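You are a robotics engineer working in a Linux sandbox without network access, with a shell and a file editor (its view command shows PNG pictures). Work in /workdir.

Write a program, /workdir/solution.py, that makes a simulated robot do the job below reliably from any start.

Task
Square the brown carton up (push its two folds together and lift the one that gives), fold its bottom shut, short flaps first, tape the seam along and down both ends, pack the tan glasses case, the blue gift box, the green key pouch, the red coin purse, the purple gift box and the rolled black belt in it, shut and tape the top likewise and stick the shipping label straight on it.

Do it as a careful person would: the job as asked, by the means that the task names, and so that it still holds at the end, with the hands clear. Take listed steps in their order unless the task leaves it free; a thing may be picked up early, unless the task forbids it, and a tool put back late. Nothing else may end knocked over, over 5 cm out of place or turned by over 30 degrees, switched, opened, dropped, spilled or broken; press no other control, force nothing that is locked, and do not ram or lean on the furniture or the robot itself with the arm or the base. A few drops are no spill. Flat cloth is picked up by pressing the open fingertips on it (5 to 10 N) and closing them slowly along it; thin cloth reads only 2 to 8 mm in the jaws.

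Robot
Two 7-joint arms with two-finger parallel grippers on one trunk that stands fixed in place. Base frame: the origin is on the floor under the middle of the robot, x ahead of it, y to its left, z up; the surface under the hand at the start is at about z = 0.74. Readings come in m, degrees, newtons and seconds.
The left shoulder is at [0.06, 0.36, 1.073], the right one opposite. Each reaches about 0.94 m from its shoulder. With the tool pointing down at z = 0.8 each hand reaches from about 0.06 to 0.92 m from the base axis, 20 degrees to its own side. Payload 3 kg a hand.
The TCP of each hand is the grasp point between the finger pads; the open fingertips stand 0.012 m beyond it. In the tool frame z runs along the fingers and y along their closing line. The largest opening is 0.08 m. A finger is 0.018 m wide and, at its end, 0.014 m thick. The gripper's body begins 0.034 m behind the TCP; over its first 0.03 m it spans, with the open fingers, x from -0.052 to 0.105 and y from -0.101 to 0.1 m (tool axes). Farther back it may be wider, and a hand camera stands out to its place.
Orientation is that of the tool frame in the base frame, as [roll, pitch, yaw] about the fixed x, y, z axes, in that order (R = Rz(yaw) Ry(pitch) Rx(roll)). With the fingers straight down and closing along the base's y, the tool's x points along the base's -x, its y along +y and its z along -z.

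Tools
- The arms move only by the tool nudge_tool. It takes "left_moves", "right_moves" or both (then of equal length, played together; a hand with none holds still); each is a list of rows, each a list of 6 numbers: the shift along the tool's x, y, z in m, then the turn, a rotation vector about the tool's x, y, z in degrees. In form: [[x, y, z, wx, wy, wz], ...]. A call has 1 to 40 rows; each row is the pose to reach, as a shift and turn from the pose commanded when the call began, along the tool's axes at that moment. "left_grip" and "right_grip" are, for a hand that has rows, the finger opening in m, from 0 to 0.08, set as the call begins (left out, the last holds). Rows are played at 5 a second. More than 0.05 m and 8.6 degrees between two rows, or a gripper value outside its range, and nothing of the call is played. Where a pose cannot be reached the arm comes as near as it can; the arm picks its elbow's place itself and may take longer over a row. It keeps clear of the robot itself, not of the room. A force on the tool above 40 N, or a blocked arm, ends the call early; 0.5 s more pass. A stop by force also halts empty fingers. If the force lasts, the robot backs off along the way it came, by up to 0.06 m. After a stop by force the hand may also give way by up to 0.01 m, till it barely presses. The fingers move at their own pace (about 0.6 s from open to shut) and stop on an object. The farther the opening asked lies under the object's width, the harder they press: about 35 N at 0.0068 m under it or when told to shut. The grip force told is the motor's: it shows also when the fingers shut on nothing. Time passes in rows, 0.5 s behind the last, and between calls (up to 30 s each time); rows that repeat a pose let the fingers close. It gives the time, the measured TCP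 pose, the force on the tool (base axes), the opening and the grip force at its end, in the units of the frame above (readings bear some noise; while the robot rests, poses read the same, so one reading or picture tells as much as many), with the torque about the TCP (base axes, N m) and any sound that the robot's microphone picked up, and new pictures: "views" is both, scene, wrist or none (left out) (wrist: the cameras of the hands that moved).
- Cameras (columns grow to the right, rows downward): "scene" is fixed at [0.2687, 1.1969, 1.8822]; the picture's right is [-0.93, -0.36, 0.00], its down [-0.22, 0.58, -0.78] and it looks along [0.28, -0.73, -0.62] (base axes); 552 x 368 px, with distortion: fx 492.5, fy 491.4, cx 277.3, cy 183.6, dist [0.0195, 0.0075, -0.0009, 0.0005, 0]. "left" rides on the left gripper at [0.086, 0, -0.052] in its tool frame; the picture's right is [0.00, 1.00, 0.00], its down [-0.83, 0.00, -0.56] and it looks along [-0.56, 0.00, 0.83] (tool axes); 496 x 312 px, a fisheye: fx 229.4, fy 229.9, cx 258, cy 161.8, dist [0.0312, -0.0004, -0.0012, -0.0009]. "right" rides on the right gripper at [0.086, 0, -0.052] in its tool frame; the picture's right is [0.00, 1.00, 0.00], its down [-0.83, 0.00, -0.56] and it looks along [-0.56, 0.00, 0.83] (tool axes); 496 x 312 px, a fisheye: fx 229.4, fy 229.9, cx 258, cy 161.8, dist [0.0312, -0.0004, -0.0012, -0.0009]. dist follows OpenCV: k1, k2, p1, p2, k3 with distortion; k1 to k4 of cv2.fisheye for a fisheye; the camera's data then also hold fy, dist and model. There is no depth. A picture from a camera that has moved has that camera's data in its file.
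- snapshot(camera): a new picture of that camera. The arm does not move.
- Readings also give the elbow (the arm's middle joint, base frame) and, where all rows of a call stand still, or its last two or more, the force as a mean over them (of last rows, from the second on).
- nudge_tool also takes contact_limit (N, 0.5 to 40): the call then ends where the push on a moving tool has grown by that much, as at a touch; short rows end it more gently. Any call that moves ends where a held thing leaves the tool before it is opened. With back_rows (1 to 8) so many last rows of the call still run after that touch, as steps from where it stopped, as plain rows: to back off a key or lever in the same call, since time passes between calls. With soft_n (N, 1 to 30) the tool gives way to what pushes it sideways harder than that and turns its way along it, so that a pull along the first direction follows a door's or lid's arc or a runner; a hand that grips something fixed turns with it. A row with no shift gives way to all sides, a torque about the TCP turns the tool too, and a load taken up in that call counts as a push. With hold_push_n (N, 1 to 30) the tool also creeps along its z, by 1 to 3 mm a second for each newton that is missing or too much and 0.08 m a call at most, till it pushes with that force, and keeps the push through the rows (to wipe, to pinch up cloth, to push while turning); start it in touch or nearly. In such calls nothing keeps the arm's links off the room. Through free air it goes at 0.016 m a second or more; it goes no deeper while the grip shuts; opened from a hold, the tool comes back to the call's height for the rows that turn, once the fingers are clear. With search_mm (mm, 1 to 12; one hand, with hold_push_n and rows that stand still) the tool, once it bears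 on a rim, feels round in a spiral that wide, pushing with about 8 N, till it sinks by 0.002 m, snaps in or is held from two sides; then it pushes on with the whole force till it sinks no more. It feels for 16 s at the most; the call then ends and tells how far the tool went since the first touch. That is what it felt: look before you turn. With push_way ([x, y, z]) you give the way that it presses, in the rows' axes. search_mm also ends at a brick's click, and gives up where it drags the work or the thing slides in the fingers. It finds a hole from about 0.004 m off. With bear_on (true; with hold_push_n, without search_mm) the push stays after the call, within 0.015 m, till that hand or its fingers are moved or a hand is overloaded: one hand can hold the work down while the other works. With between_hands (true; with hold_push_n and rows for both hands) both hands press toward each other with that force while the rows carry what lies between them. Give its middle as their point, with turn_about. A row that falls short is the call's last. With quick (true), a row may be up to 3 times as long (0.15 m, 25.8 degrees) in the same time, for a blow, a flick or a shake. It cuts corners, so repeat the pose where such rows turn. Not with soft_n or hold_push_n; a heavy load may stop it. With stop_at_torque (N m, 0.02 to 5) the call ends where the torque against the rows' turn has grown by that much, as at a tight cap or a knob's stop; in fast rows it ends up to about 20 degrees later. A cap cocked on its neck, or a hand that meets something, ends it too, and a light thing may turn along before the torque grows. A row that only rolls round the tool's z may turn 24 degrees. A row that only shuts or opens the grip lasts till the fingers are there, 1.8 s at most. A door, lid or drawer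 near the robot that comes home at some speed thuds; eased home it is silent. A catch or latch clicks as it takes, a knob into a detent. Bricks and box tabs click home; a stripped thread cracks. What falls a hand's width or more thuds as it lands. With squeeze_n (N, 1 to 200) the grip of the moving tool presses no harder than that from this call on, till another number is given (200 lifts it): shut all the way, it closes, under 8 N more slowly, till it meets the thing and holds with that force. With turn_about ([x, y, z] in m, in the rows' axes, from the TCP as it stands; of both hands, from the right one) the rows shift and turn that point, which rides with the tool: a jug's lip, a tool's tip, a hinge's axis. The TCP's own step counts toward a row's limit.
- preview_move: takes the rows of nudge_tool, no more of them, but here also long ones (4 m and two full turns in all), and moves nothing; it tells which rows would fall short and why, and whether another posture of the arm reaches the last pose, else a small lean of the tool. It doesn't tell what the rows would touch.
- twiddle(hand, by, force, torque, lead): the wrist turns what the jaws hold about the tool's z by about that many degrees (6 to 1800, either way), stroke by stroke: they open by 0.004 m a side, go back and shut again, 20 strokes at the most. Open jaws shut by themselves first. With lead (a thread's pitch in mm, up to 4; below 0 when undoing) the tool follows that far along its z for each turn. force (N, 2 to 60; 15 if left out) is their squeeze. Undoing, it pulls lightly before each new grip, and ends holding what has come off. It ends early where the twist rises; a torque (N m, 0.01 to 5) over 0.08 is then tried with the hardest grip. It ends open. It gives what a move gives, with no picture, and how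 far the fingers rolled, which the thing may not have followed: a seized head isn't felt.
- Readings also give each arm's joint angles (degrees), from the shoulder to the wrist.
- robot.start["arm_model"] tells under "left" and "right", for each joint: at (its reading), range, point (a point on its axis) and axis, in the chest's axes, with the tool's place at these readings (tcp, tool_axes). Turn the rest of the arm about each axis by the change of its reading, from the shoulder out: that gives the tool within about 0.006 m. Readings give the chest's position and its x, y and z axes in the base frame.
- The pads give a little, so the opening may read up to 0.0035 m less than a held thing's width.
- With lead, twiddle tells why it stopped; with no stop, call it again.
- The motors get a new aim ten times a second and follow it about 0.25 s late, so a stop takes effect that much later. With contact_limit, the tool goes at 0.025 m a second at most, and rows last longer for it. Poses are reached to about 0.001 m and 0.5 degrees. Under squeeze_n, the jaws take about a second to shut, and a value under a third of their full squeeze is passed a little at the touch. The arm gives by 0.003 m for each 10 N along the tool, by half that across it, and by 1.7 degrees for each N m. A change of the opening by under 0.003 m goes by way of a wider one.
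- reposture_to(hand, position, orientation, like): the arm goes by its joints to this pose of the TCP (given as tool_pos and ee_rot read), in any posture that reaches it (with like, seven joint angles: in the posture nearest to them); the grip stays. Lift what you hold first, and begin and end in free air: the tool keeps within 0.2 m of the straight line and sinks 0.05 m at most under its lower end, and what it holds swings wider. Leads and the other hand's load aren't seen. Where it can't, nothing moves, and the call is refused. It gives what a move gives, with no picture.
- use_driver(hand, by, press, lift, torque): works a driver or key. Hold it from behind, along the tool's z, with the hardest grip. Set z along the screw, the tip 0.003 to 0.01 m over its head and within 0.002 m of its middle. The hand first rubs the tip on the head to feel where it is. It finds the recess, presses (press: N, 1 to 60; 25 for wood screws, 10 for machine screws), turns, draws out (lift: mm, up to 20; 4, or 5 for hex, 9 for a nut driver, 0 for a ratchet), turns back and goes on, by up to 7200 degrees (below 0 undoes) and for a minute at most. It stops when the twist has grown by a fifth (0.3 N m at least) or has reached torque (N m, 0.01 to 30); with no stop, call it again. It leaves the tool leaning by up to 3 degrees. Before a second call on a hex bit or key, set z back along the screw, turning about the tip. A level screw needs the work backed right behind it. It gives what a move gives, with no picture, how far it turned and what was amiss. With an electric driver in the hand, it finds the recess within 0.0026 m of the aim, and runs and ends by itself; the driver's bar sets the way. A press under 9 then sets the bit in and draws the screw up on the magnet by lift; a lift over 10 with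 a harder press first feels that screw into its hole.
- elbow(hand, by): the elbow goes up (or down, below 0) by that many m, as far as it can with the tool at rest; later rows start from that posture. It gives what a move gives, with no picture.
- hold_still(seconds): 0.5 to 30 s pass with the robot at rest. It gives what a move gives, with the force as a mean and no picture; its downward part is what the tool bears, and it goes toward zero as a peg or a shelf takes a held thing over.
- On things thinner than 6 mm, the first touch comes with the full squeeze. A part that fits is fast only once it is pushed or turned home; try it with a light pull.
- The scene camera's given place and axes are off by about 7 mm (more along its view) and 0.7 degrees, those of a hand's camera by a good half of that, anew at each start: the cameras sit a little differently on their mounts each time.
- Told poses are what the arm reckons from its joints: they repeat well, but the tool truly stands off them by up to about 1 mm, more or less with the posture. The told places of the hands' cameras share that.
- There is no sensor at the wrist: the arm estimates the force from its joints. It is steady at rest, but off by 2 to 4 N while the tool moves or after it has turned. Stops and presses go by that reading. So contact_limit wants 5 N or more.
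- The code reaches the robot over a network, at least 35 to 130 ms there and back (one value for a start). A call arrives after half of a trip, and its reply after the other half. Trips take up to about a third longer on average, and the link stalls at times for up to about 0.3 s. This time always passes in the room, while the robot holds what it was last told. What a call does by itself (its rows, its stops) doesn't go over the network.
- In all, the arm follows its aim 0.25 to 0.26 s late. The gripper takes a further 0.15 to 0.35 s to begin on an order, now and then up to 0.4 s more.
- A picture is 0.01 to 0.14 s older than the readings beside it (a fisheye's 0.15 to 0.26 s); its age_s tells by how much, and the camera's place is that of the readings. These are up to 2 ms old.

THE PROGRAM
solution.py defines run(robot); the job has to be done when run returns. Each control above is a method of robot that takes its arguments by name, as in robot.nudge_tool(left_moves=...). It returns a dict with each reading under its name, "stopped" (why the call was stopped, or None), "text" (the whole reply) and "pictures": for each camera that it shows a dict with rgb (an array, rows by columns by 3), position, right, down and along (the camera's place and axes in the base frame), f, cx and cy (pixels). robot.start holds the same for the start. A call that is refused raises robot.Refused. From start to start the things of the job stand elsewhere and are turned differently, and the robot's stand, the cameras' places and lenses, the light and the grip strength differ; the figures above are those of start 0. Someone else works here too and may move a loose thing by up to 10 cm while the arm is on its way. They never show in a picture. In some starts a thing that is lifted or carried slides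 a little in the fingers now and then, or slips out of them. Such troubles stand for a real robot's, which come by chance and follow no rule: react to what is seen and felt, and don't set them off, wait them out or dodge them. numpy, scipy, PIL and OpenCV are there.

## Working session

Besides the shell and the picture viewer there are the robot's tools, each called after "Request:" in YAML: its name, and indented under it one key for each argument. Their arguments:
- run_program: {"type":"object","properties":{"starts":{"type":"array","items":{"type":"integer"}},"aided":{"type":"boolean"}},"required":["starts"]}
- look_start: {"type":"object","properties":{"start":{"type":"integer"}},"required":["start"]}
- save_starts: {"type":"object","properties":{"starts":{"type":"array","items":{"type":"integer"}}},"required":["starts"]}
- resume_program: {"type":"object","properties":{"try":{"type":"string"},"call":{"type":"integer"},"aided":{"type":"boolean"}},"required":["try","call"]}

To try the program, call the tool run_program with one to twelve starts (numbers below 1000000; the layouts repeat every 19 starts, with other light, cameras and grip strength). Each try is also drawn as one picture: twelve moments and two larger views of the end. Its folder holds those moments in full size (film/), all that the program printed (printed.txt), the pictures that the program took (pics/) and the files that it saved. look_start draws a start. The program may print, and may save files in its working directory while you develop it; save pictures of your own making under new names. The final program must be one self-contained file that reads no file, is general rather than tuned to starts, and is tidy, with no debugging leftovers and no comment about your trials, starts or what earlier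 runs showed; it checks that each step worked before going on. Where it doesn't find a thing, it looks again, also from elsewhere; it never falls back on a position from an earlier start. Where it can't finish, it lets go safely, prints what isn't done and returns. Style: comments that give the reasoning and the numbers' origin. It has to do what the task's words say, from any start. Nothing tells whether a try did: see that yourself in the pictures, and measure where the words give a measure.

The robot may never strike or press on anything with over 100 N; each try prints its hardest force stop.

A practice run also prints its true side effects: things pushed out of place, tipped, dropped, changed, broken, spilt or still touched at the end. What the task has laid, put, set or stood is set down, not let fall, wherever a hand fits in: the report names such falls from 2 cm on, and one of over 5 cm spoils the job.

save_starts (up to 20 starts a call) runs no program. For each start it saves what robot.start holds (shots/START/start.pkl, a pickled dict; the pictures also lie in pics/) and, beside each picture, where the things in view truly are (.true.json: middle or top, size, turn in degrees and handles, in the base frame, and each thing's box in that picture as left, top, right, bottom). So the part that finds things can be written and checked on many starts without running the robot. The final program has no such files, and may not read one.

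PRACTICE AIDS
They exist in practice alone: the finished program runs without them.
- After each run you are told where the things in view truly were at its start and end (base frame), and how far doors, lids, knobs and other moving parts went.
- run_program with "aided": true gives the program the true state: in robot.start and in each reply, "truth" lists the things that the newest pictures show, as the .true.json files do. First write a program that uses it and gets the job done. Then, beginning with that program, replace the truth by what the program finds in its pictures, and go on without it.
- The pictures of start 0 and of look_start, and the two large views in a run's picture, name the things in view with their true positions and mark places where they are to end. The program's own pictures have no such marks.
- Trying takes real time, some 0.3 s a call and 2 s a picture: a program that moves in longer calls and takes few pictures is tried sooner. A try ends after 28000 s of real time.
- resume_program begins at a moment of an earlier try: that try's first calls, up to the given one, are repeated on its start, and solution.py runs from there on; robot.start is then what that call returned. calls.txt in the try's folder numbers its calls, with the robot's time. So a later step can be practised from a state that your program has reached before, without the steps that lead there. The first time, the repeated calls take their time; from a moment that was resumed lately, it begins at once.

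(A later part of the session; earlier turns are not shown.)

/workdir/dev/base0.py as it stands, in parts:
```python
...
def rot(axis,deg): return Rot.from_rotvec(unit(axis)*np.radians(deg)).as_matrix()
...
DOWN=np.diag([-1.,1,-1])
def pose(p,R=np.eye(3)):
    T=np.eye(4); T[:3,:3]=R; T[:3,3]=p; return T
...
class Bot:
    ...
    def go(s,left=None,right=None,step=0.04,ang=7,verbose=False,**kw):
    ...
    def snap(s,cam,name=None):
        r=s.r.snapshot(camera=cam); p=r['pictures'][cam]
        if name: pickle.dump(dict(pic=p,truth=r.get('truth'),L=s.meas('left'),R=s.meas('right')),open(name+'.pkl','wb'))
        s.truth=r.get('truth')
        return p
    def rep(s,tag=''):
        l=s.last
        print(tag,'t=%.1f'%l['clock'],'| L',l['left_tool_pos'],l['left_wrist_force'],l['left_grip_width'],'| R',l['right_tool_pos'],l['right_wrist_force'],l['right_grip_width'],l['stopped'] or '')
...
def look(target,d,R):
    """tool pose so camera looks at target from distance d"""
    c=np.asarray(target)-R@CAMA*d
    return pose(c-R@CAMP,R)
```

```bash
cd /workdir; ls runs/ runs/002_start2 runs/002_start2/*/; head -c 2500 runs/002_start2/printed.txt; head -c 1500 runs/002_start2/calls.txt; cat > dev/mont.py <<'E'
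import sys,glob,numpy as np,cv2
# usage: mont.py out scale cols files...   (wrist pictures are turned upright)
out,sc,cols=sys.argv[1],float(sys.argv[2]),int(sys.argv[3]); ims=[]
for f in sys.argv[4:]:
    im=cv2.imread(f)
    if ('_left' in f or '_right' in f) : im=im[::-1,::-1]
    im=cv2.resize(im,None,fx=sc,fy=sc,interpolation=cv2.INTER_CUBIC if sc>1 else cv2.INTER_AREA)
    cv2.putText(im,f.split('/')[-1][:-4],(5,16),0,0.55,(0,255,255),1,cv2.LINE_AA); ims.append(im)
H=max(i.shape[0] for i in ims);W=max(i.shape[1] for i in ims); rows=-(-len(ims)//cols)
M=np.zeros((rows*H,cols*W,3),np.uint8)
for k,im in enumerate(ims): M[k//cols*H:k//cols*H+im.shape[0],k%cols*W:k%cols*W+im.shape[1]]=im
cv2.imwrite(out,M)
E
```

```text
runs/:
002_start2

runs/002_start2:
a1.pkl
a2.pkl
a3.pkl
calls.txt
film
film.png
g1.pkl
g2.pkl
g3.pkl
g4.pkl
g5.pkl
h1.pkl
h2.pkl
h3.pkl
l1.pkl
l2.pkl
l3.pkl
pics
printed.txt
solution.py

runs/002_start2/film/:
00_0s.png
01_2s.png
02_7s.png
03_14s.png
04_20s.png
05_26s.png
06_26s.png
07_27s.png
08_33s.png
09_39s.png
10_39s.png
11_39s.png

runs/002_start2/pics/:
000_left.json
000_left.png
000_right.json
000_right.png
000_scene.json
000_scene.png
001_scene.json
001_scene.png
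003_right.json
003_right.png
005_right.json
005_right.png
008_right.json
008_right.png
012_right.json
012_right.png
013_left.json
013_left.png
015_right.json
015_right.png
016_left.json
016_left.png
019_right.json
019_right.png
020_left.json
020_left.png
024_right.json
024_right.png
026_right.json
026_right.png
027_scene.json
027_scene.png
030_right.json
030_right.png
032_right.json
032_right.png
035_right.json
035_right.png
036_scene.json
036_scene.png
dict_keys(['stopped', 'text', 'clock', 'left_tool_pos', 'left_ee_rot', 'left_wrist_force', 'left_torque', 'left_grip_width', 'left_grasp_force', 'left_joint angles', 'left_elbow', 'right_tool_pos', 'right_ee_rot', 'right_wrist_force', 'right_torque', 'right_grip_width', 'right_grasp_force', 'right_joint angles', 'right_elbow', 'chest position', 'chest axes', 'truth', 'pictures', 'arm_model'])
['Refused', 'start']
clock: 2.0
left_tool_pos: [0.4497, 0.4498, 1.1002]
left_ee_rot: [-179.8, 0.0, 179.9]
left_wrist_force: [0.0, -2.0, -0.7]
left_torque: [0.23, -0.05, -0.02]
left_grip_width: 0.08
left_grasp_force: 0.1
left_joint angles: [1.3, -28.0, -12.9, 141.8, -6.4, 65.8, -7.6]
left_elbow: [-0.0169, 0.3801, 1.3898]
right_tool_pos: [0.5001, -0.4003, 1.0996]
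right_ee_rot: [179.9, 0.0, -180.0]
right_wrist_force: [0.1, 1.2, -0.1]
right_torque: [-0.09, 0.07, 0.05]
right_grip_width: 0.08
right_grasp_force: 0.1
right_joint angles: [-1.2, -19.6, -3.8, 135.2, -1.3, 64.4, -4.2]
right_elbow: [0.0319, -0.3651, 1.3978]
left joints allow a turn about the tool's z of: [250.0, -190.0]
right joints allow a turn about the tool's z of: [130.0, -250.0]
chest position: [0.0001, -0.0002, 1.0729]
chest axes: [[1.0, 0.0, 0.0], [0.0, 1.0, 0.0001], [0.0, -0.0001, 1.0]]
dict_keys(['stopped', 'text', 'clock', 'left_tool_pos', 'left_ee_rot', 'left_wrist_force', 'left_torque', 'left_grip_width', 'left_grasp_force', 'left_joint angles', 'left_elbow', 'right_tool_pos', 'right_ee_rot', 'right_wrist_force', 'right_torque', 'right_grip_width', 'right_grasp_force', 'right_joint angles', 'right_elbow', "left joints allow a turn about the tool's z of", "right joints allow a turn about the tool's z of", 'chest position', 'chest axes', 'truth', 'pictures'])
clock: 5.3
left_tool_pos: [0.4496, 0.4496, 1.1003]
left_ee_rot: [-180.0, 0.0, 180.0]
left_wrist_force: [-0.6, -0.9, 0.2]
left_torque: [0.09, -0.02, 0.03]
left_grip_width: 0.08
left_grasp_force: 0.1
left_joint angles: [1.3, -28.0, -12.8, 141.8, -6.6, 65.8, -7.4]
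left_elbow: [-0.0169, 0.3801, 1.3898]
right_tool_pos: [0.8504, -0.0309, 1.1511]
right_ee_rot: [179.8, 30.0, 179.8]
right_wrist_force: [-1.0, 0.8, 0.5]
right_torque: [-0.06, -0.02, -0.01]
right_grip_width: 0.08
right_grasp_force: 0.0
right_joint angles: [22.7, 53.0, 6.0, 35.4, -18.8, 65.0, 29.2]
right_elbow: [0.3351, -0.2361, 1.198]
right joints allow a turn about the tool's z of: [90.0, -240.0]
chest position: [-0.0001, -0.0001, 1.0729]
chest axes: [[1.0, 0.0001, 0.0002], [-0.0001, 1.0, 0.0],1 2.0 s nudge_tool
2 5.3 s nudge_tool
3 5.4 s snapshot
4 6.3 s nudge_tool
5 6.4 s snapshot
6 7.4 s nudge_tool
7 7.4 s snapshot
8 10.1 s nudge_tool
9 13.6 s nudge_tool
10 13.8 s snapshot
11 13.9 s snapshot
12 16.6 s nudge_tool
13 16.6 s snapshot
14 16.7 s snapshot
15 19.5 s nudge_tool
16 19.6 s snapshot
17 19.7 s snapshot
18 23.0 s nudge_tool
19 25.8 s nudge_tool
20 25.9 s snapshot
21 27.2 s nudge_tool
22 27.3 s snapshot
23 27.4 s snapshot
24 33.0 s nudge_tool
25 33.0 s snapshot
26 37.0 s nudge_tool
27 37.0 s snapshot
28 38.8 s nudge_tool
29 38.9 s snapshot
30 39.0 s snapshot
```

View /workdir/runs/002_start2/film.png

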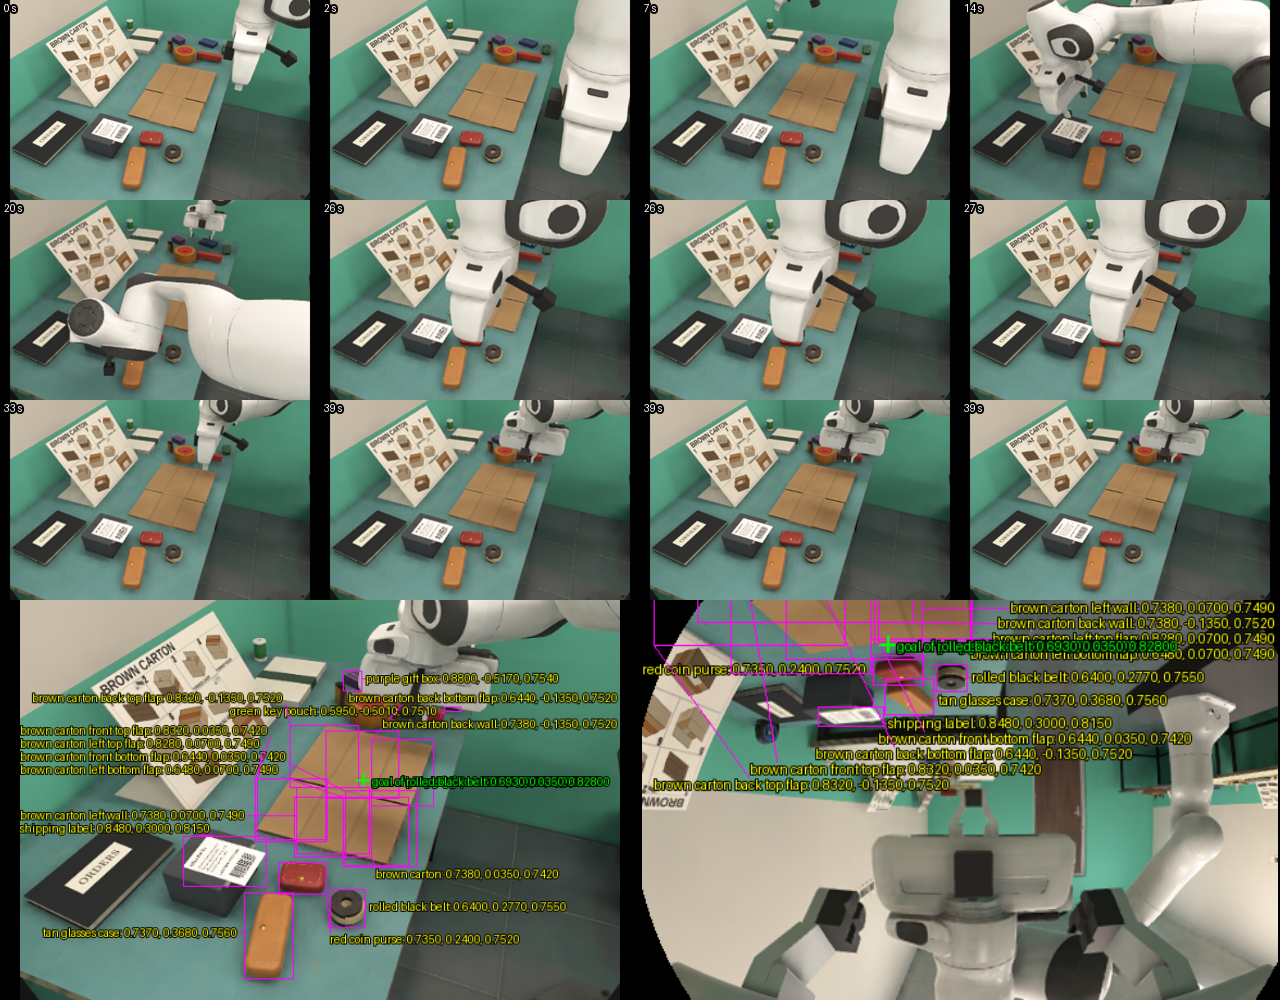

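```bash
cd /workdir; P=runs/002_start2/pics; python3 dev/mont.py v/a.png 3.2 1 $P/008_right.png; python3 dev/mont.py v/b.png 1.7 2 $P/{012,015,019,024,026,035}_right.png;  python3 dev/mont.py v/c.png 1.7 2 $P/{013,016,020}_left.png $P/030_right.png
```

```text
(no output)
```

View /workdir/v/a.png

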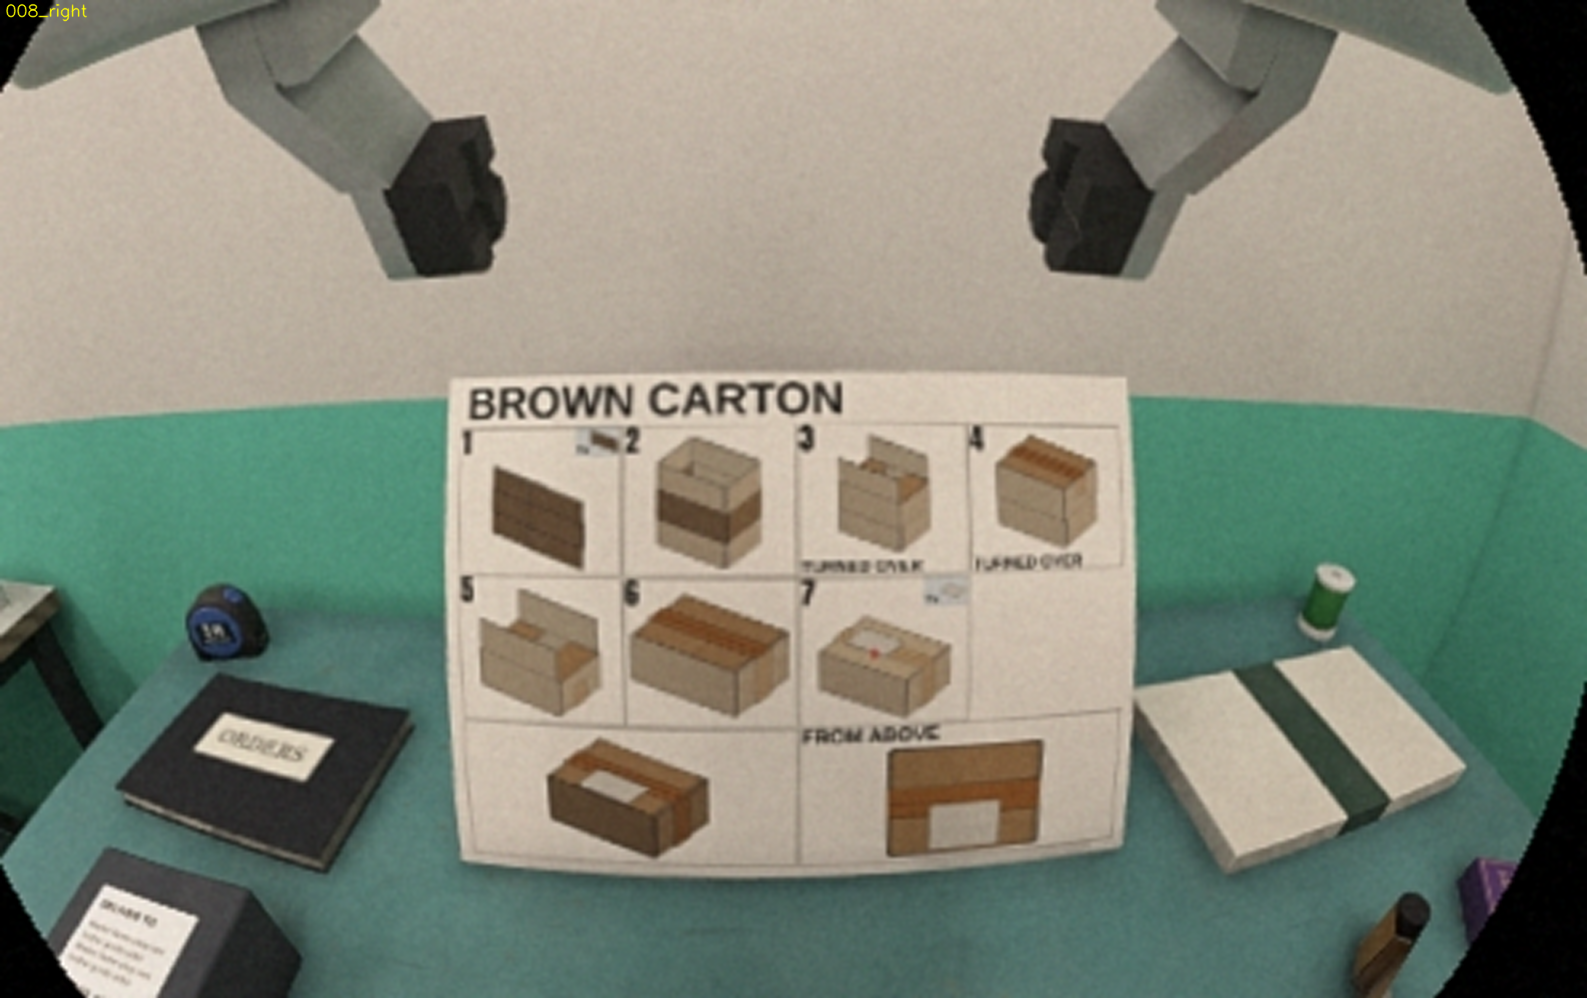

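View /workdir/v/b.png

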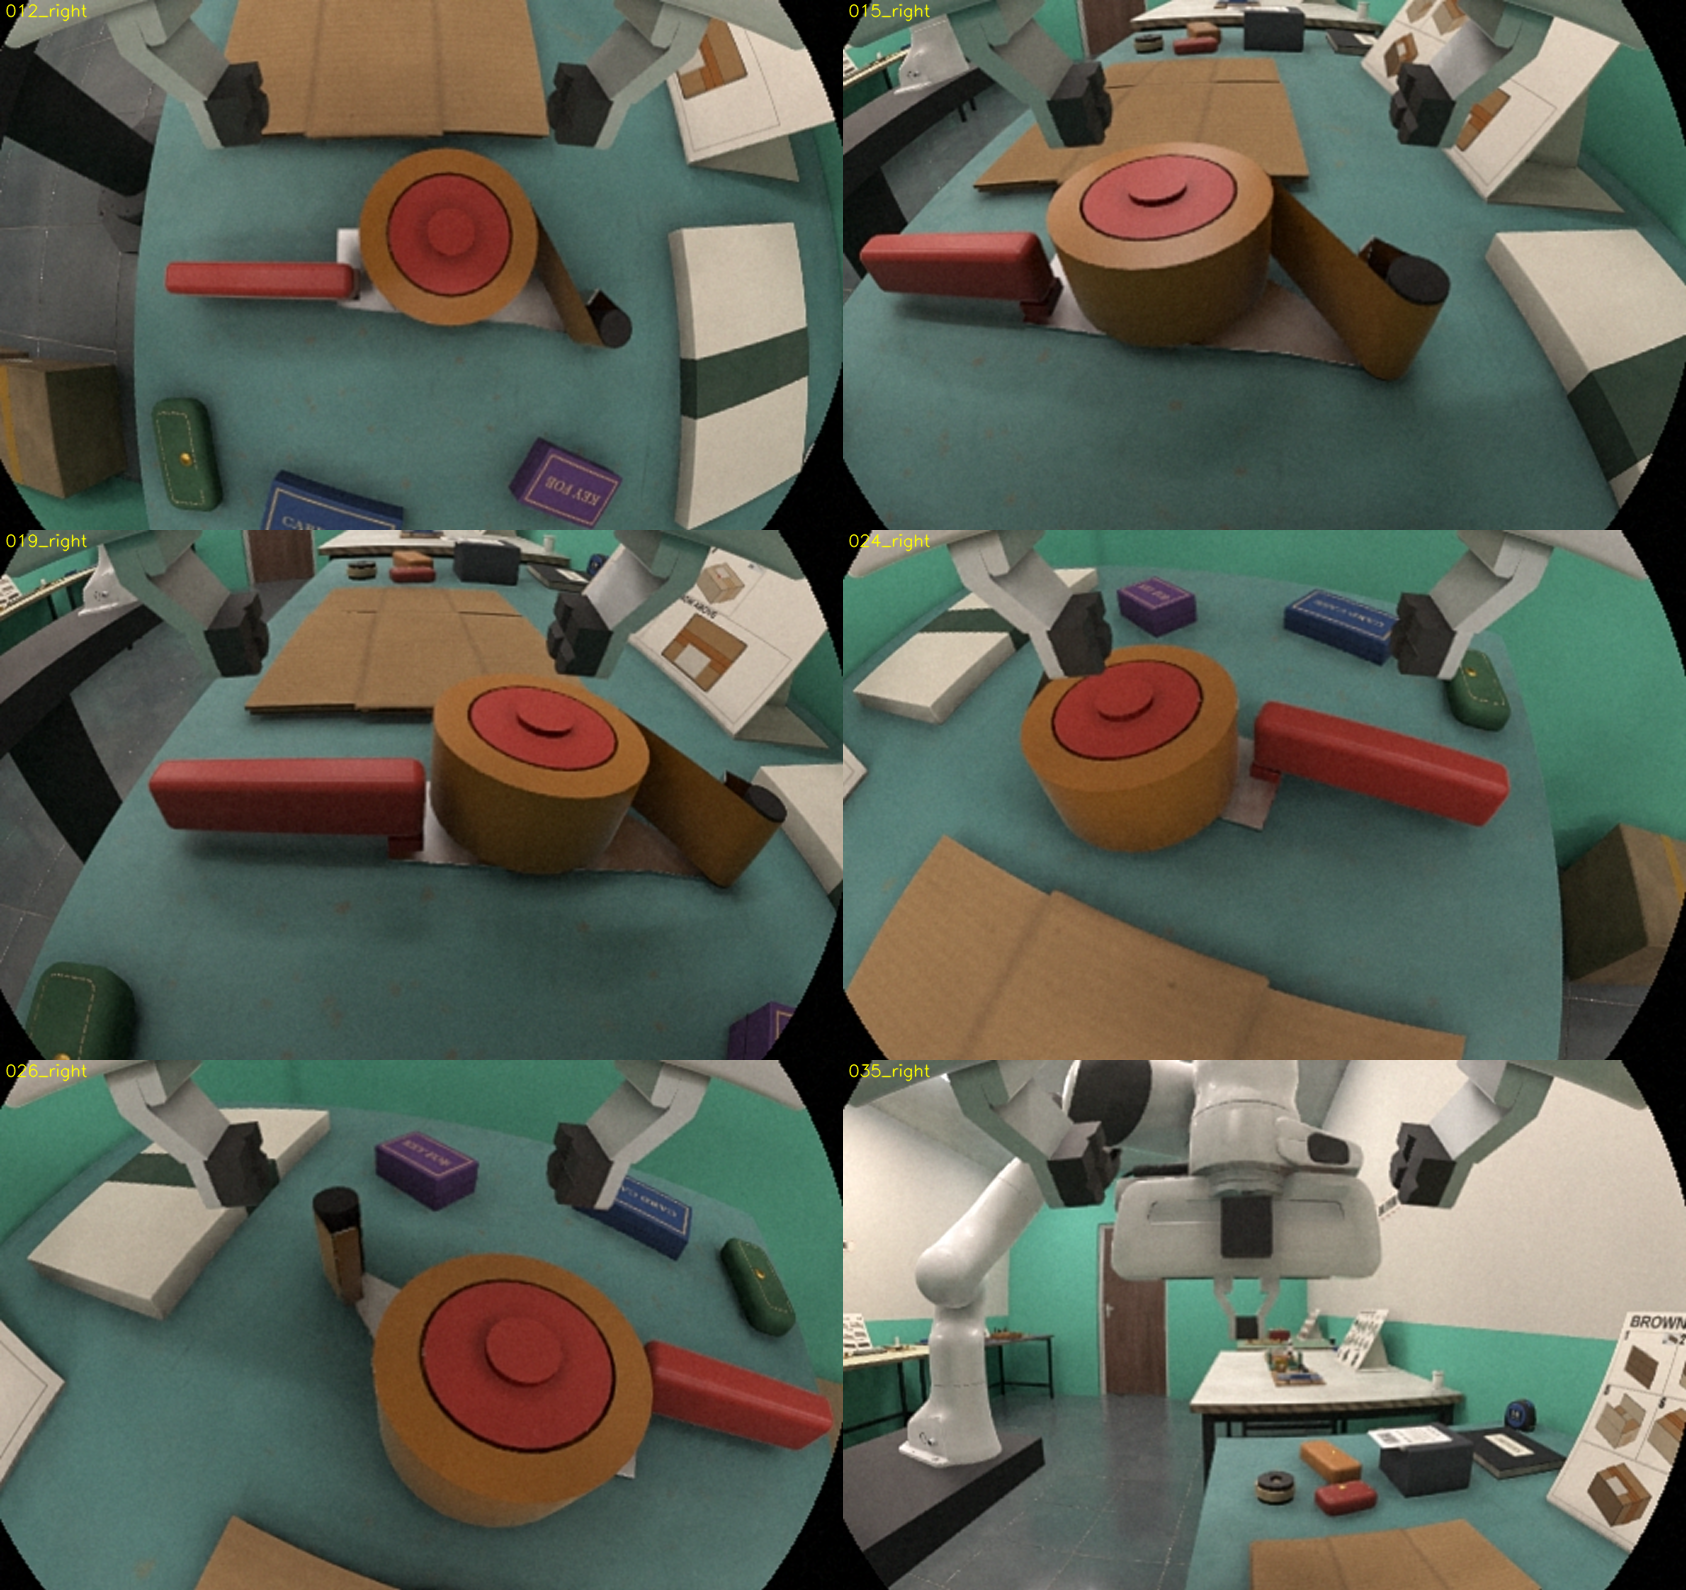

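View /workdir/v/c.png

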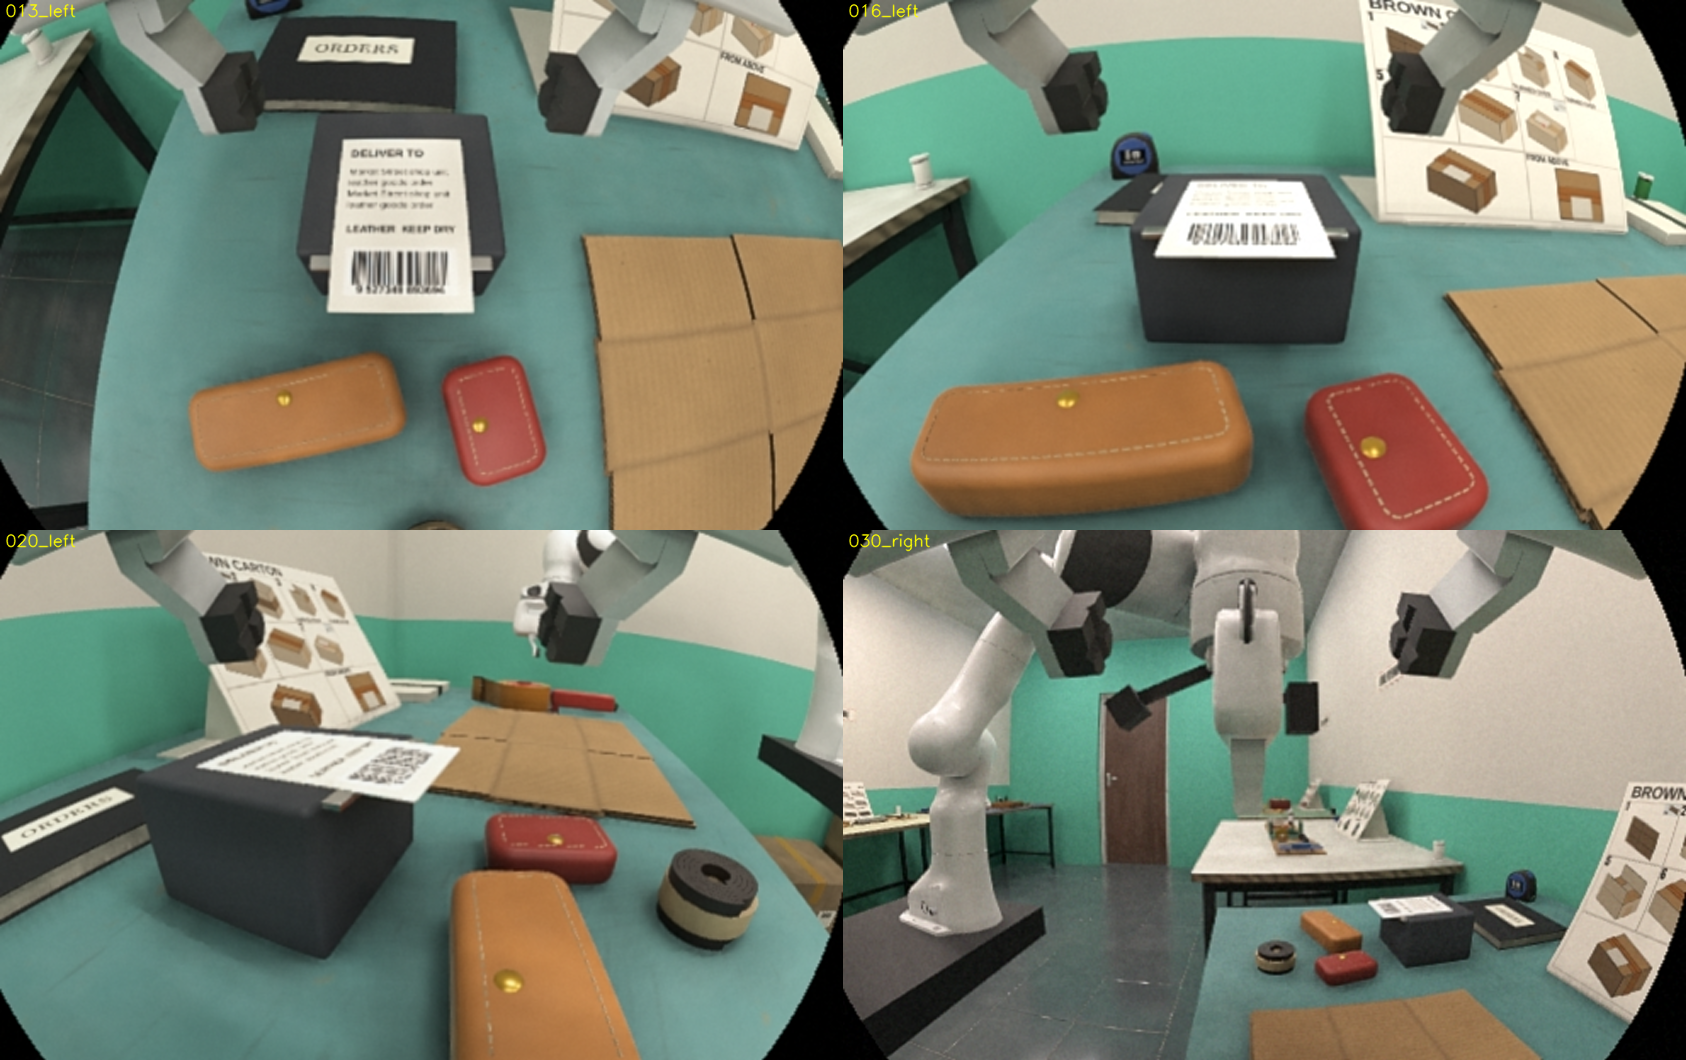

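```bash
cd /workdir
cat > dev/e2.py <<'E'
def tr(b,cams=('scene',),keys=('carton',)):
    d={}
    for c in cams:
        b.snap(c)
        for t in b.truth: d[t['name']]=t
    o=[]
    for n,t in d.items():
        if any(k in n for k in keys):
            if 'now' in t: o.append('%s=%g'%(n.replace('brown carton ',''),t['now']))
            else: o.append('%s %s yaw %s tilt %s'%(n,t.get('centre',t.get('top')),t.get('yaw'),t.get('tilt')))
    print('   TRUTH','; '.join(o))
def square(b):
    RL=rot(X,-10)@rot(Z,-90)@DOWN; RR=rot(X,10)@rot(Z,90)@DOWN
    def tip(p,R): return pose(np.array(p)-R@np.array([-0.009,0,0.012]),R)
    b.go(left=tip([0.72,0.165,0.9],RL),right=tip([0.72,-0.262,0.9],RR),left_grip=0.02,right_grip=0.02); b.rep()
    tr(b,('left','right'))
    b.go(left=tip([0.738,0.16,0.76],RL),right=tip([0.738,-0.26,0.76],RR)); b.rep()
    b.go(left=tip([0.738,0.16,0.73],RL),contact_limit=6); b.rep()
    b.go(right=tip([0.738,-0.26,0.73],RR),contact_limit=6); b.rep()
    tr(b,('left','right','scene'))
def gun(b):
    b.go(right=pose([0.70,-0.367,0.86],DOWN),left=pose([0.6,0.2,1.0],rot(Z,-90)@DOWN),right_grip=0.05); b.rep()
    b.go(right=pose([0.70,-0.367,0.769],DOWN)); b.rep()
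    b.go(right=[b.cmd['right']]*3,right_grip=0,verbose=True); b.snap('right')
    b.go(right=pose([0.70,-0.367,0.95],DOWN),step=0.02); b.rep(); b.last=b.r.hold_still(seconds=2); print(b.last['text']); tr(b,('right',),('gun','tape'))
    b.go(right=pose([0.60,-0.2,0.95],rot(Z,30)@DOWN)); b.rep(); tr(b,('right',),('gun','tape'))
    nose=(b.cmd['right']@[-0.19,-0.03,0,1])[:3]
    b.go(left=look(nose,0.15,rot(Z,-90)@rot(Y,20)@DOWN)); b.snap('left','n1')
    b.go(left=look(nose,0.15,rot(Z,-90)@rot(Y,-30)@DOWN)); b.snap('left','n2')
    b.go(left=pose([0.6,0.2,1.0],rot(Z,-90)@DOWN))
    RG=np.array([Z,X,Y]).T
    b.go(right=pose([0.75,-0.13,1.05],RG),verbose=True); tr(b,('right',),('gun','tape'))
    nose=(b.cmd['right']@[-0.19,-0.03,0,1])[:3]
    b.go(left=look(nose,0.16,rot(Z,-90)@rot(Y,-40)@DOWN)); b.snap('left','n3'); b.snap('scene')
def run(robot):
    b=Bot(robot)
    k=robot.start['left_tool_pos'][1]
    if abs(k-0.1903)<1e-3: gun(b)
    if abs(k-0.2276)<1e-3: square(b)
E
cat dev/base0.py dev/e2.py > solution.py
```

```text
(no output)
```

Request:
run_program:
  starts: [2,3]
  aided: true

```text
start 2: the program ran to its end; ended at 28 s after 19 calls; force stops 0; side effects: order gun is still touched; picture: runs/003_start2/film.png
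truly, at the start (base frame, m): brown carton middle [0.738, 0.035, 0.742], turned -90.0 degrees; tan glasses case middle [0.737, 0.368, 0.756], turned 106.0 degrees; brown carton inside top [0.693, 0.035, 0.828], turned -90.0 degrees; blue gift box middle [0.707, -0.547, 0.751], turned -17.0 degrees; green key pouch middle [0.595, -0.501, 0.751], turned 97.0 degrees; red coin purse middle [0.735, 0.24, 0.752], turned -167.0 degrees; purple gift box middle [0.88, -0.517, 0.754], turned 151.0 degrees; rolled black belt middle [0.64, 0.277, 0.755], turned 103.0 degrees; shipping label middle [0.848, 0.3, 0.815], turned -90.0 degrees; brown carton right bottom flap middle [0.648, -0.17, 0.745], turned to -0.0 degrees (shut 90.0, open 0.0); brown carton back bottom flap middle [0.644, -0.135, 0.752], turned to 0.0 degrees (shut 90.0, open 0.0); brown carton left bottom flap middle [0.648, 0.07, 0.749], turned to 0.0 degrees (shut 90.0, open 0.0); brown carton back wall middle [0.738, -0.135, 0.752], turned to 178.0 degrees (shut 90.0, open 0.0); brown carton front bottom flap middle [0.644, 0.035, 0.742], turned to 0.0 degrees (shut 90.0, open 0.0); red tape gun middle [0.752, -0.35, 0.769], turned 0.0 degrees; brown carton left wall middle [0.738, 0.07, 0.749], turned to 2.0 degrees (shut 90.0, open 0.0)
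truly, at the end (base frame, m): brown carton middle [0.738, 0.035, 0.742], turned -90.0 degrees; tan glasses case middle [0.737, 0.368, 0.756], turned 106.0 degrees; brown carton inside top [0.693, 0.035, 0.828], turned -90.0 degrees; blue gift box middle [0.707, -0.547, 0.751], turned -17.0 degrees; green key pouch middle [0.595, -0.501, 0.751], turned 97.0 degrees; red coin purse middle [0.735, 0.24, 0.752], turned -167.0 degrees; purple gift box middle [0.88, -0.517, 0.754], turned 151.0 degrees; rolled black belt middle [0.64, 0.277, 0.755], turned 103.0 degrees; shipping label middle [0.848, 0.3, 0.815], turned -90.0 degrees; red tape gun middle [0.768, -0.131, 0.999], turned 68.0 degrees; brown carton back wall middle [0.738, -0.135, 0.752], turned to 178.0 degrees (shut 90.0, open 0.0); brown carton back bottom flap middle [0.644, -0.135, 0.752], turned to 0.0 degrees (shut 90.0, open 0.0); brown carton back top flap middle [0.832, -0.135, 0.752], turned to 0.0 degrees (shut 90.0, open 0.0); brown carton front bottom flap middle [0.644, 0.035, 0.742], turned to 0.0 degrees (shut 90.0, open 0.0); brown carton left wall middle [0.738, 0.07, 0.749], turned to 2.0 degrees (shut 90.0, open 0.0); brown carton left bottom flap middle [0.648, 0.07, 0.749], turned to 0.0 degrees (shut 90.0, open 0.0)
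truly, parts that move: brown carton right bottom flap turns from 90 (shut) to 0 (open) degrees: -0 at the start, -0 to -0 on the way, -0 at the end; brown carton back bottom flap turns from 90 (shut) to 0 (open) degrees: 0 at the start, 0 to 0 on the way, 0 at the end; brown carton left bottom flap turns from 90 (shut) to 0 (open) degrees: 0 at the start, 0 to 0 on the way, 0 at the end; brown carton back wall turns from 90 (shut) to 0 (open) degrees: 178 at the start, 178 to 178 on the way, 178 at the end; brown carton front bottom flap turns from 90 (shut) to 0 (open) degrees: 0 at the start, 0 to 0 on the way, 0 at the end; brown carton left wall turns from 90 (shut) to 0 (open) degrees: 2 at the start, 2 to 2 on the way, 2 at the end; brown carton back top flap turns from 90 (shut) to 0 (open) degrees: 0 at the start, 0 to 0 on the way, 0 at the end; brown carton right wall turns from 90 (shut) to 0 (open) degrees: 2 at the start, 2 to 2 on the way, 2 at the end
3758]
right_tool_pos: [0.7003, -0.3669, 0.7685]
right_ee_rot: [-180.0, -0.1, -180.0]
right_wrist_force: [1.3, -0.2, 0.0]
right_mean force: [0.25, 1.11, -0.23]
right_torque: [0.05, 0.36, 0.04]
right_grip_width: 0.0218
right_grasp_force: 43.4
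right_joint angles: [-1.5, 42.2, 0.9, 104.7, -1.2, 33.2, 0.2]
right_elbow: [0.3329, -0.3661, 1.252]
right joints allow a turn about the tool's z of: [150.0, -240.0]
chest position: [0.0001, -0.0001, 1.0729]
chest axes: [[1.0, 0.0, 0.0], [0.0, 1.0, 0.0], [0.0, 0.0, 1.0]]
 t=8.8 | L [0.6004, 0.1994, 0.9996] [0.2, -6.6, 7.3] 0.08 | R [0.7, -0.367, 0.9489] [-0.1, 1.4, -5.3] 0.0218 
clock: 11.4
left_tool_pos: [0.6003, 0.1995, 0.9997]
left_ee_rot: [-179.8, -0.2, 90.2]
left_wrist_force: [0.0, -6.8, 6.5]
left_mean force: [0.06, -6.8, 6.62]
left_torque: [0.66, -0.01, 0.19]
left_grip_width: 0.08
left_grasp_force: 0.0
left_joint angles: [14.4, 7.2, 2.2, 120.4, -0.6, 52.6, -72.9]
left_elbow: [0.1771, 0.3271, 1.3758]
right_tool_pos: [0.6997, -0.3671, 0.9497]
right_ee_rot: [179.9, -0.2, -180.0]
right_wrist_force: [0.4, 2.5, -4.7]
right_mean force: [0.3, 2.04, -4.61]
right_torque: [-0.25, 0.35, 0.15]
right_grip_width: 0.0218
right_grasp_force: 43.7
right_joint angles: [-1.8, 23.2, 1.3, 105.2, -0.6, 51.9, -0.3]
right_elbow: [0.2599, -0.365, 1.331]
chest position: [0.0002, -0.0001, 1.0729]
chest axes: [[1.0, 0.0, -0.0001], [0.0, 1.0, 0.0], [0.0001, 0.0, 1.0]]
   TRUTH red tape gun [0.751, -0.35, 0.95] yaw 0.0 tilt 0
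 t=13.0 | L [0.6004, 0.1994, 0.9996] [1.1, -7.1, 7.3] 0.08 | R [0.5994, -0.2005, 0.9497] [-0.7, -0.7, -5.1] 0.0218 
   TRUTH red tape gun [0.635, -0.16, 0.95] yaw 30.0 tilt 0
resync left None [0.139 7.   ]
clock: 25.7
left_tool_pos: [0.5998, 0.2005, 0.9998]
left_ee_rot: [-179.8, 0.1, 90.2]
left_wrist_force: [-0.3, -6.1, 7.0]
left_torque: [0.51, -0.07, 0.13]
left_grip_width: 0.08
left_grasp_force: 0.1
left_joint angles: [-6.6, 7.7, 23.6, 120.5, -3.7, 52.6, -70.7]
left_elbow: [0.1801, 0.341, 1.3762]
right_tool_pos: [0.7499, -0.1307, 1.05]
right_ee_rot: [-147.2, -90.0, 57.1]
right_wrist_force: [1.5, 4.1, -7.3]
right_torque: [0.28, -0.11, 0.17]
right_grip_width: 0.0218
right_grasp_force: 43.6
right_joint angles: [-13.0, 40.6, 20.3, 88.1, 81.3, 79.9, 53.4]
right_elbow: [0.3239, -0.3922, 1.2619]
right joints allow a turn about the tool's z of: [60.0, -260.0]
chest position: [0.0002, -0.0001, 1.0729]
chest axes: [[1.0, 0.0, -0.0001], [0.0, 1.0, 0.0], [0.0001, 0.0, 1.0]]
   TRUTH red tape gun [0.767, -0.131, 0.999] yaw 75.0 tilt 90

start 3: the program ran to its end; ended at 9 s after 9 calls; force stops 0; side effects: order gun is still touched; picture: runs/003_start3/film.png
truly, at the start (base frame, m): tan glasses case middle [0.579, 0.37, 0.756], turned 104.0 degrees; brown carton inside top [0.693, 0.035, 0.828], turned -90.0 degrees; blue gift box middle [0.787, -0.57, 0.751], turned 24.0 degrees; green key pouch middle [0.662, -0.498, 0.751], turned -73.0 degrees; red coin purse middle [0.751, 0.237, 0.752], turned -62.0 degrees; purple gift box middle [0.914, -0.513, 0.754], turned -142.0 degrees; rolled black belt middle [0.689, 0.413, 0.755], turned 122.0 degrees; shipping label middle [0.848, 0.3, 0.815], turned -90.0 degrees; brown carton right bottom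 flap middle [0.648, -0.17, 0.745], turned to -0.0 degrees (shut 90.0, open 0.0); brown carton back bottom flap middle [0.644, -0.135, 0.752], turned to 0.0 degrees (shut 90.0, open 0.0); brown carton left bottom flap middle [0.648, 0.07, 0.749], turned to 0.0 degrees (shut 90.0, open 0.0); brown carton right wall middle [0.738, -0.17, 0.745], turned to 2.0 degrees (shut 90.0, open 0.0); red tape gun middle [0.752, -0.35, 0.769], turned 0.0 degrees; brown carton back wall middle [0.738, -0.135, 0.752], turned to 178.0 degrees (shut 90.0, open 0.0); brown carton front bottom flap middle [0.644, 0.035, 0.742], turned to 0.0 degrees (shut 90.0, open 0.0); brown carton left wall middle [0.738, 0.07, 0.749], turned to 2.0 degrees (shut 90.0, open 0.0)
truly, at the end (base frame, m): brown carton middle [0.738, 0.035, 0.742], turned -90.0 degrees; tan glasses case middle [0.579, 0.37, 0.756], turned 104.0 degrees; blue gift box middle [0.787, -0.57, 0.751], turned 24.0 degrees; green key pouch middle [0.662, -0.498, 0.751], turned -73.0 degrees; red coin purse middle [0.751, 0.237, 0.752], turned -62.0 degrees; purple gift box middle [0.914, -0.513, 0.754], turned -142.0 degrees; rolled black belt middle [0.689, 0.413, 0.755], turned 122.0 degrees; red tape gun middle [0.752, -0.349, 0.769], turned 0.0 degrees; brown carton left wall middle [0.738, 0.07, 0.749], turned to 2.0 degrees (shut 90.0, open 0.0); brown carton right wall middle [0.738, -0.17, 0.745], turned to 2.0 degrees (shut 90.0, open 0.0); brown carton left top flap middle [0.828, 0.07, 0.749], turned to 0.0 degrees (shut 90.0, open 0.0); brown carton left bottom flap middle [0.648, 0.07, 0.749], turned to 0.0 degrees (shut 90.0, open 0.0); brown carton back wall middle [0.738, -0.135, 0.752], turned to 178.0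 degrees (shut 90.0, open 0.0); brown carton right bottom flap middle [0.648, -0.17, 0.745], turned to -0.0 degrees (shut 90.0, open 0.0); brown carton back top flap middle [0.832, -0.135, 0.752], turned to 0.0 degrees (shut 90.0, open 0.0); brown carton front top flap middle [0.832, 0.035, 0.742], turned to 0.0 degrees (shut 90.0, open 0.0)
truly, parts that move: brown carton right bottom flap turns from 90 (shut) to 0 (open) degrees: -0 at the start, -0 to -0 on the way, -0 at the end; brown carton back bottom flap turns from 90 (shut) to 0 (open) degrees: 0 at the start, 0 to 0 on the way, 0 at the end; brown carton left bottom flap turns from 90 (shut) to 0 (open) degrees: 0 at the start, 0 to 0 on the way, 0 at the end; brown carton right wall turns from 90 (shut) to 0 (open) degrees: 2 at the start, 2 to 2 on the way, 2 at the end; brown carton back wall turns from 90 (shut) to 0 (open) degrees: 178 at the start, 178 to 178 on the way, 178 at the end; brown carton front bottom flap turns from 90 (shut) to 0 (open) degrees: 0 at the start, 0 to 0 on the way, 0 at the end; brown carton left wall turns from 90 (shut) to 0 (open) degrees: 2 at the start, 2 to 2 on the way, 2 at the end; brown carton left top flap turns from 90 (shut) to 0 (open) degrees: 0 at the start, 0 to 0 on the way, 0 at the end
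 t=3.2 | L [0.72, 0.1755, 0.9105] [1.0, 0.5, 0.0] 0.02 | R [0.72, -0.2725, 0.9113] [1.2, -0.5, -3.7] 0.02 
   TRUTH brown carton [0.738, 0.035, 0.742] yaw -90.0 tilt 0; brown carton inside [0.693, 0.035, 0.828] yaw -90.0 tilt None; left wall=2; right wall=2; left bottom flap=0; right bottom flap=-0; back wall=178; left top flap=0
 t=5.1 | L [0.7377, 0.171, 0.7696] [1.2, -1.0, 0.4] 0.02 | R [0.7377, -0.2709, 0.7705] [2.5, -4.0, -3.1] 0.02 
resync left stopped in row 1 (left hand): the force on the tool changed by as much as was asked; the commanded pose now lies on the row's line, as far along as the tool got [0.0136 0.2883]
 t=6.8 | L [0.7385, 0.171, 0.7538] [0.6, 0.1, -0.2] 0.02 | R [0.7377, -0.271, 0.7706] [1.0, -2.5, -3.5] 0.02 stopped in row 1 (left hand): the force on the tool changed by as much as was asked; the commanded pose now lies on the row's line, as far along as the tool got
resync right stopped in row 1 (right hand): the force on the tool changed by as much as was asked; the commanded pose now lies on the row's line, as far along as the tool got [0.022  0.2304]
 t=8.2 | L [0.7386, 0.171, 0.7538] [0.6, 0.2, -0.3] 0.02 | R [0.7383, -0.2707, 0.7623] [-0.9, 1.7, 0.7] 0.02 stopped in row 1 (right hand): the force on the tool changed by as much as was asked; the commanded pose now lies on the row's line, as far along as the tool got
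   TRUTH brown carton [0.738, 0.035, 0.742] yaw -90.0 tilt 0; brown carton inside [0.693, 0.035, 0.828] yaw -90.0 tilt None; left wall=2; right wall=2; left top flap=0; left bottom flap=0; right top flap=-0; back wall=178; right bottom flap=-0; back top flap=0; front top flap=0
```

```bash
cd /workdir; ls -l --time-style=full-iso runs/*/calls.txt; ls runs/00[3-9]*/pics/*.png
```

```text
-rw-r--r-- 1 agent agent 582 1970-01-01 00:00:00.000000000 +0000 runs/002_start2/calls.txt
-rw-r--r-- 1 agent agent 369 1970-01-01 00:00:00.000000000 +0000 runs/003_start2/calls.txt
-rw-r--r-- 1 agent agent 161 1970-01-01 00:00:00.000000000 +0000 runs/003_start3/calls.txt
runs/003_start2/pics/000_left.png
runs/003_start2/pics/000_right.png
runs/003_start2/pics/000_scene.png
runs/003_start2/pics/005_right.png
runs/003_start2/pics/009_right.png
runs/003_start2/pics/011_right.png
runs/003_start2/pics/013_left.png
runs/003_start2/pics/016_left.png
runs/003_start2/pics/020_right.png
runs/003_start2/pics/022_left.png
runs/003_start2/pics/023_scene.png
runs/003_start3/pics/000_left.png
runs/003_start3/pics/000_right.png
runs/003_start3/pics/000_scene.png
runs/003_start3/pics/002_left.png
runs/003_start3/pics/003_right.png
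runs/003_start3/pics/008_left.png
runs/003_start3/pics/009_right.png
runs/003_start3/pics/010_scene.png
```

```bash
cd /workdir; P=runs/003_start2/pics; Q=runs/003_start3/pics; python3 dev/mont.py v/b.png 1.7 2 $P/{013,016,022}_left.png $P/020_right.png $Q/008_left.png $Q/009_right.png
```

```text
(no output)
```

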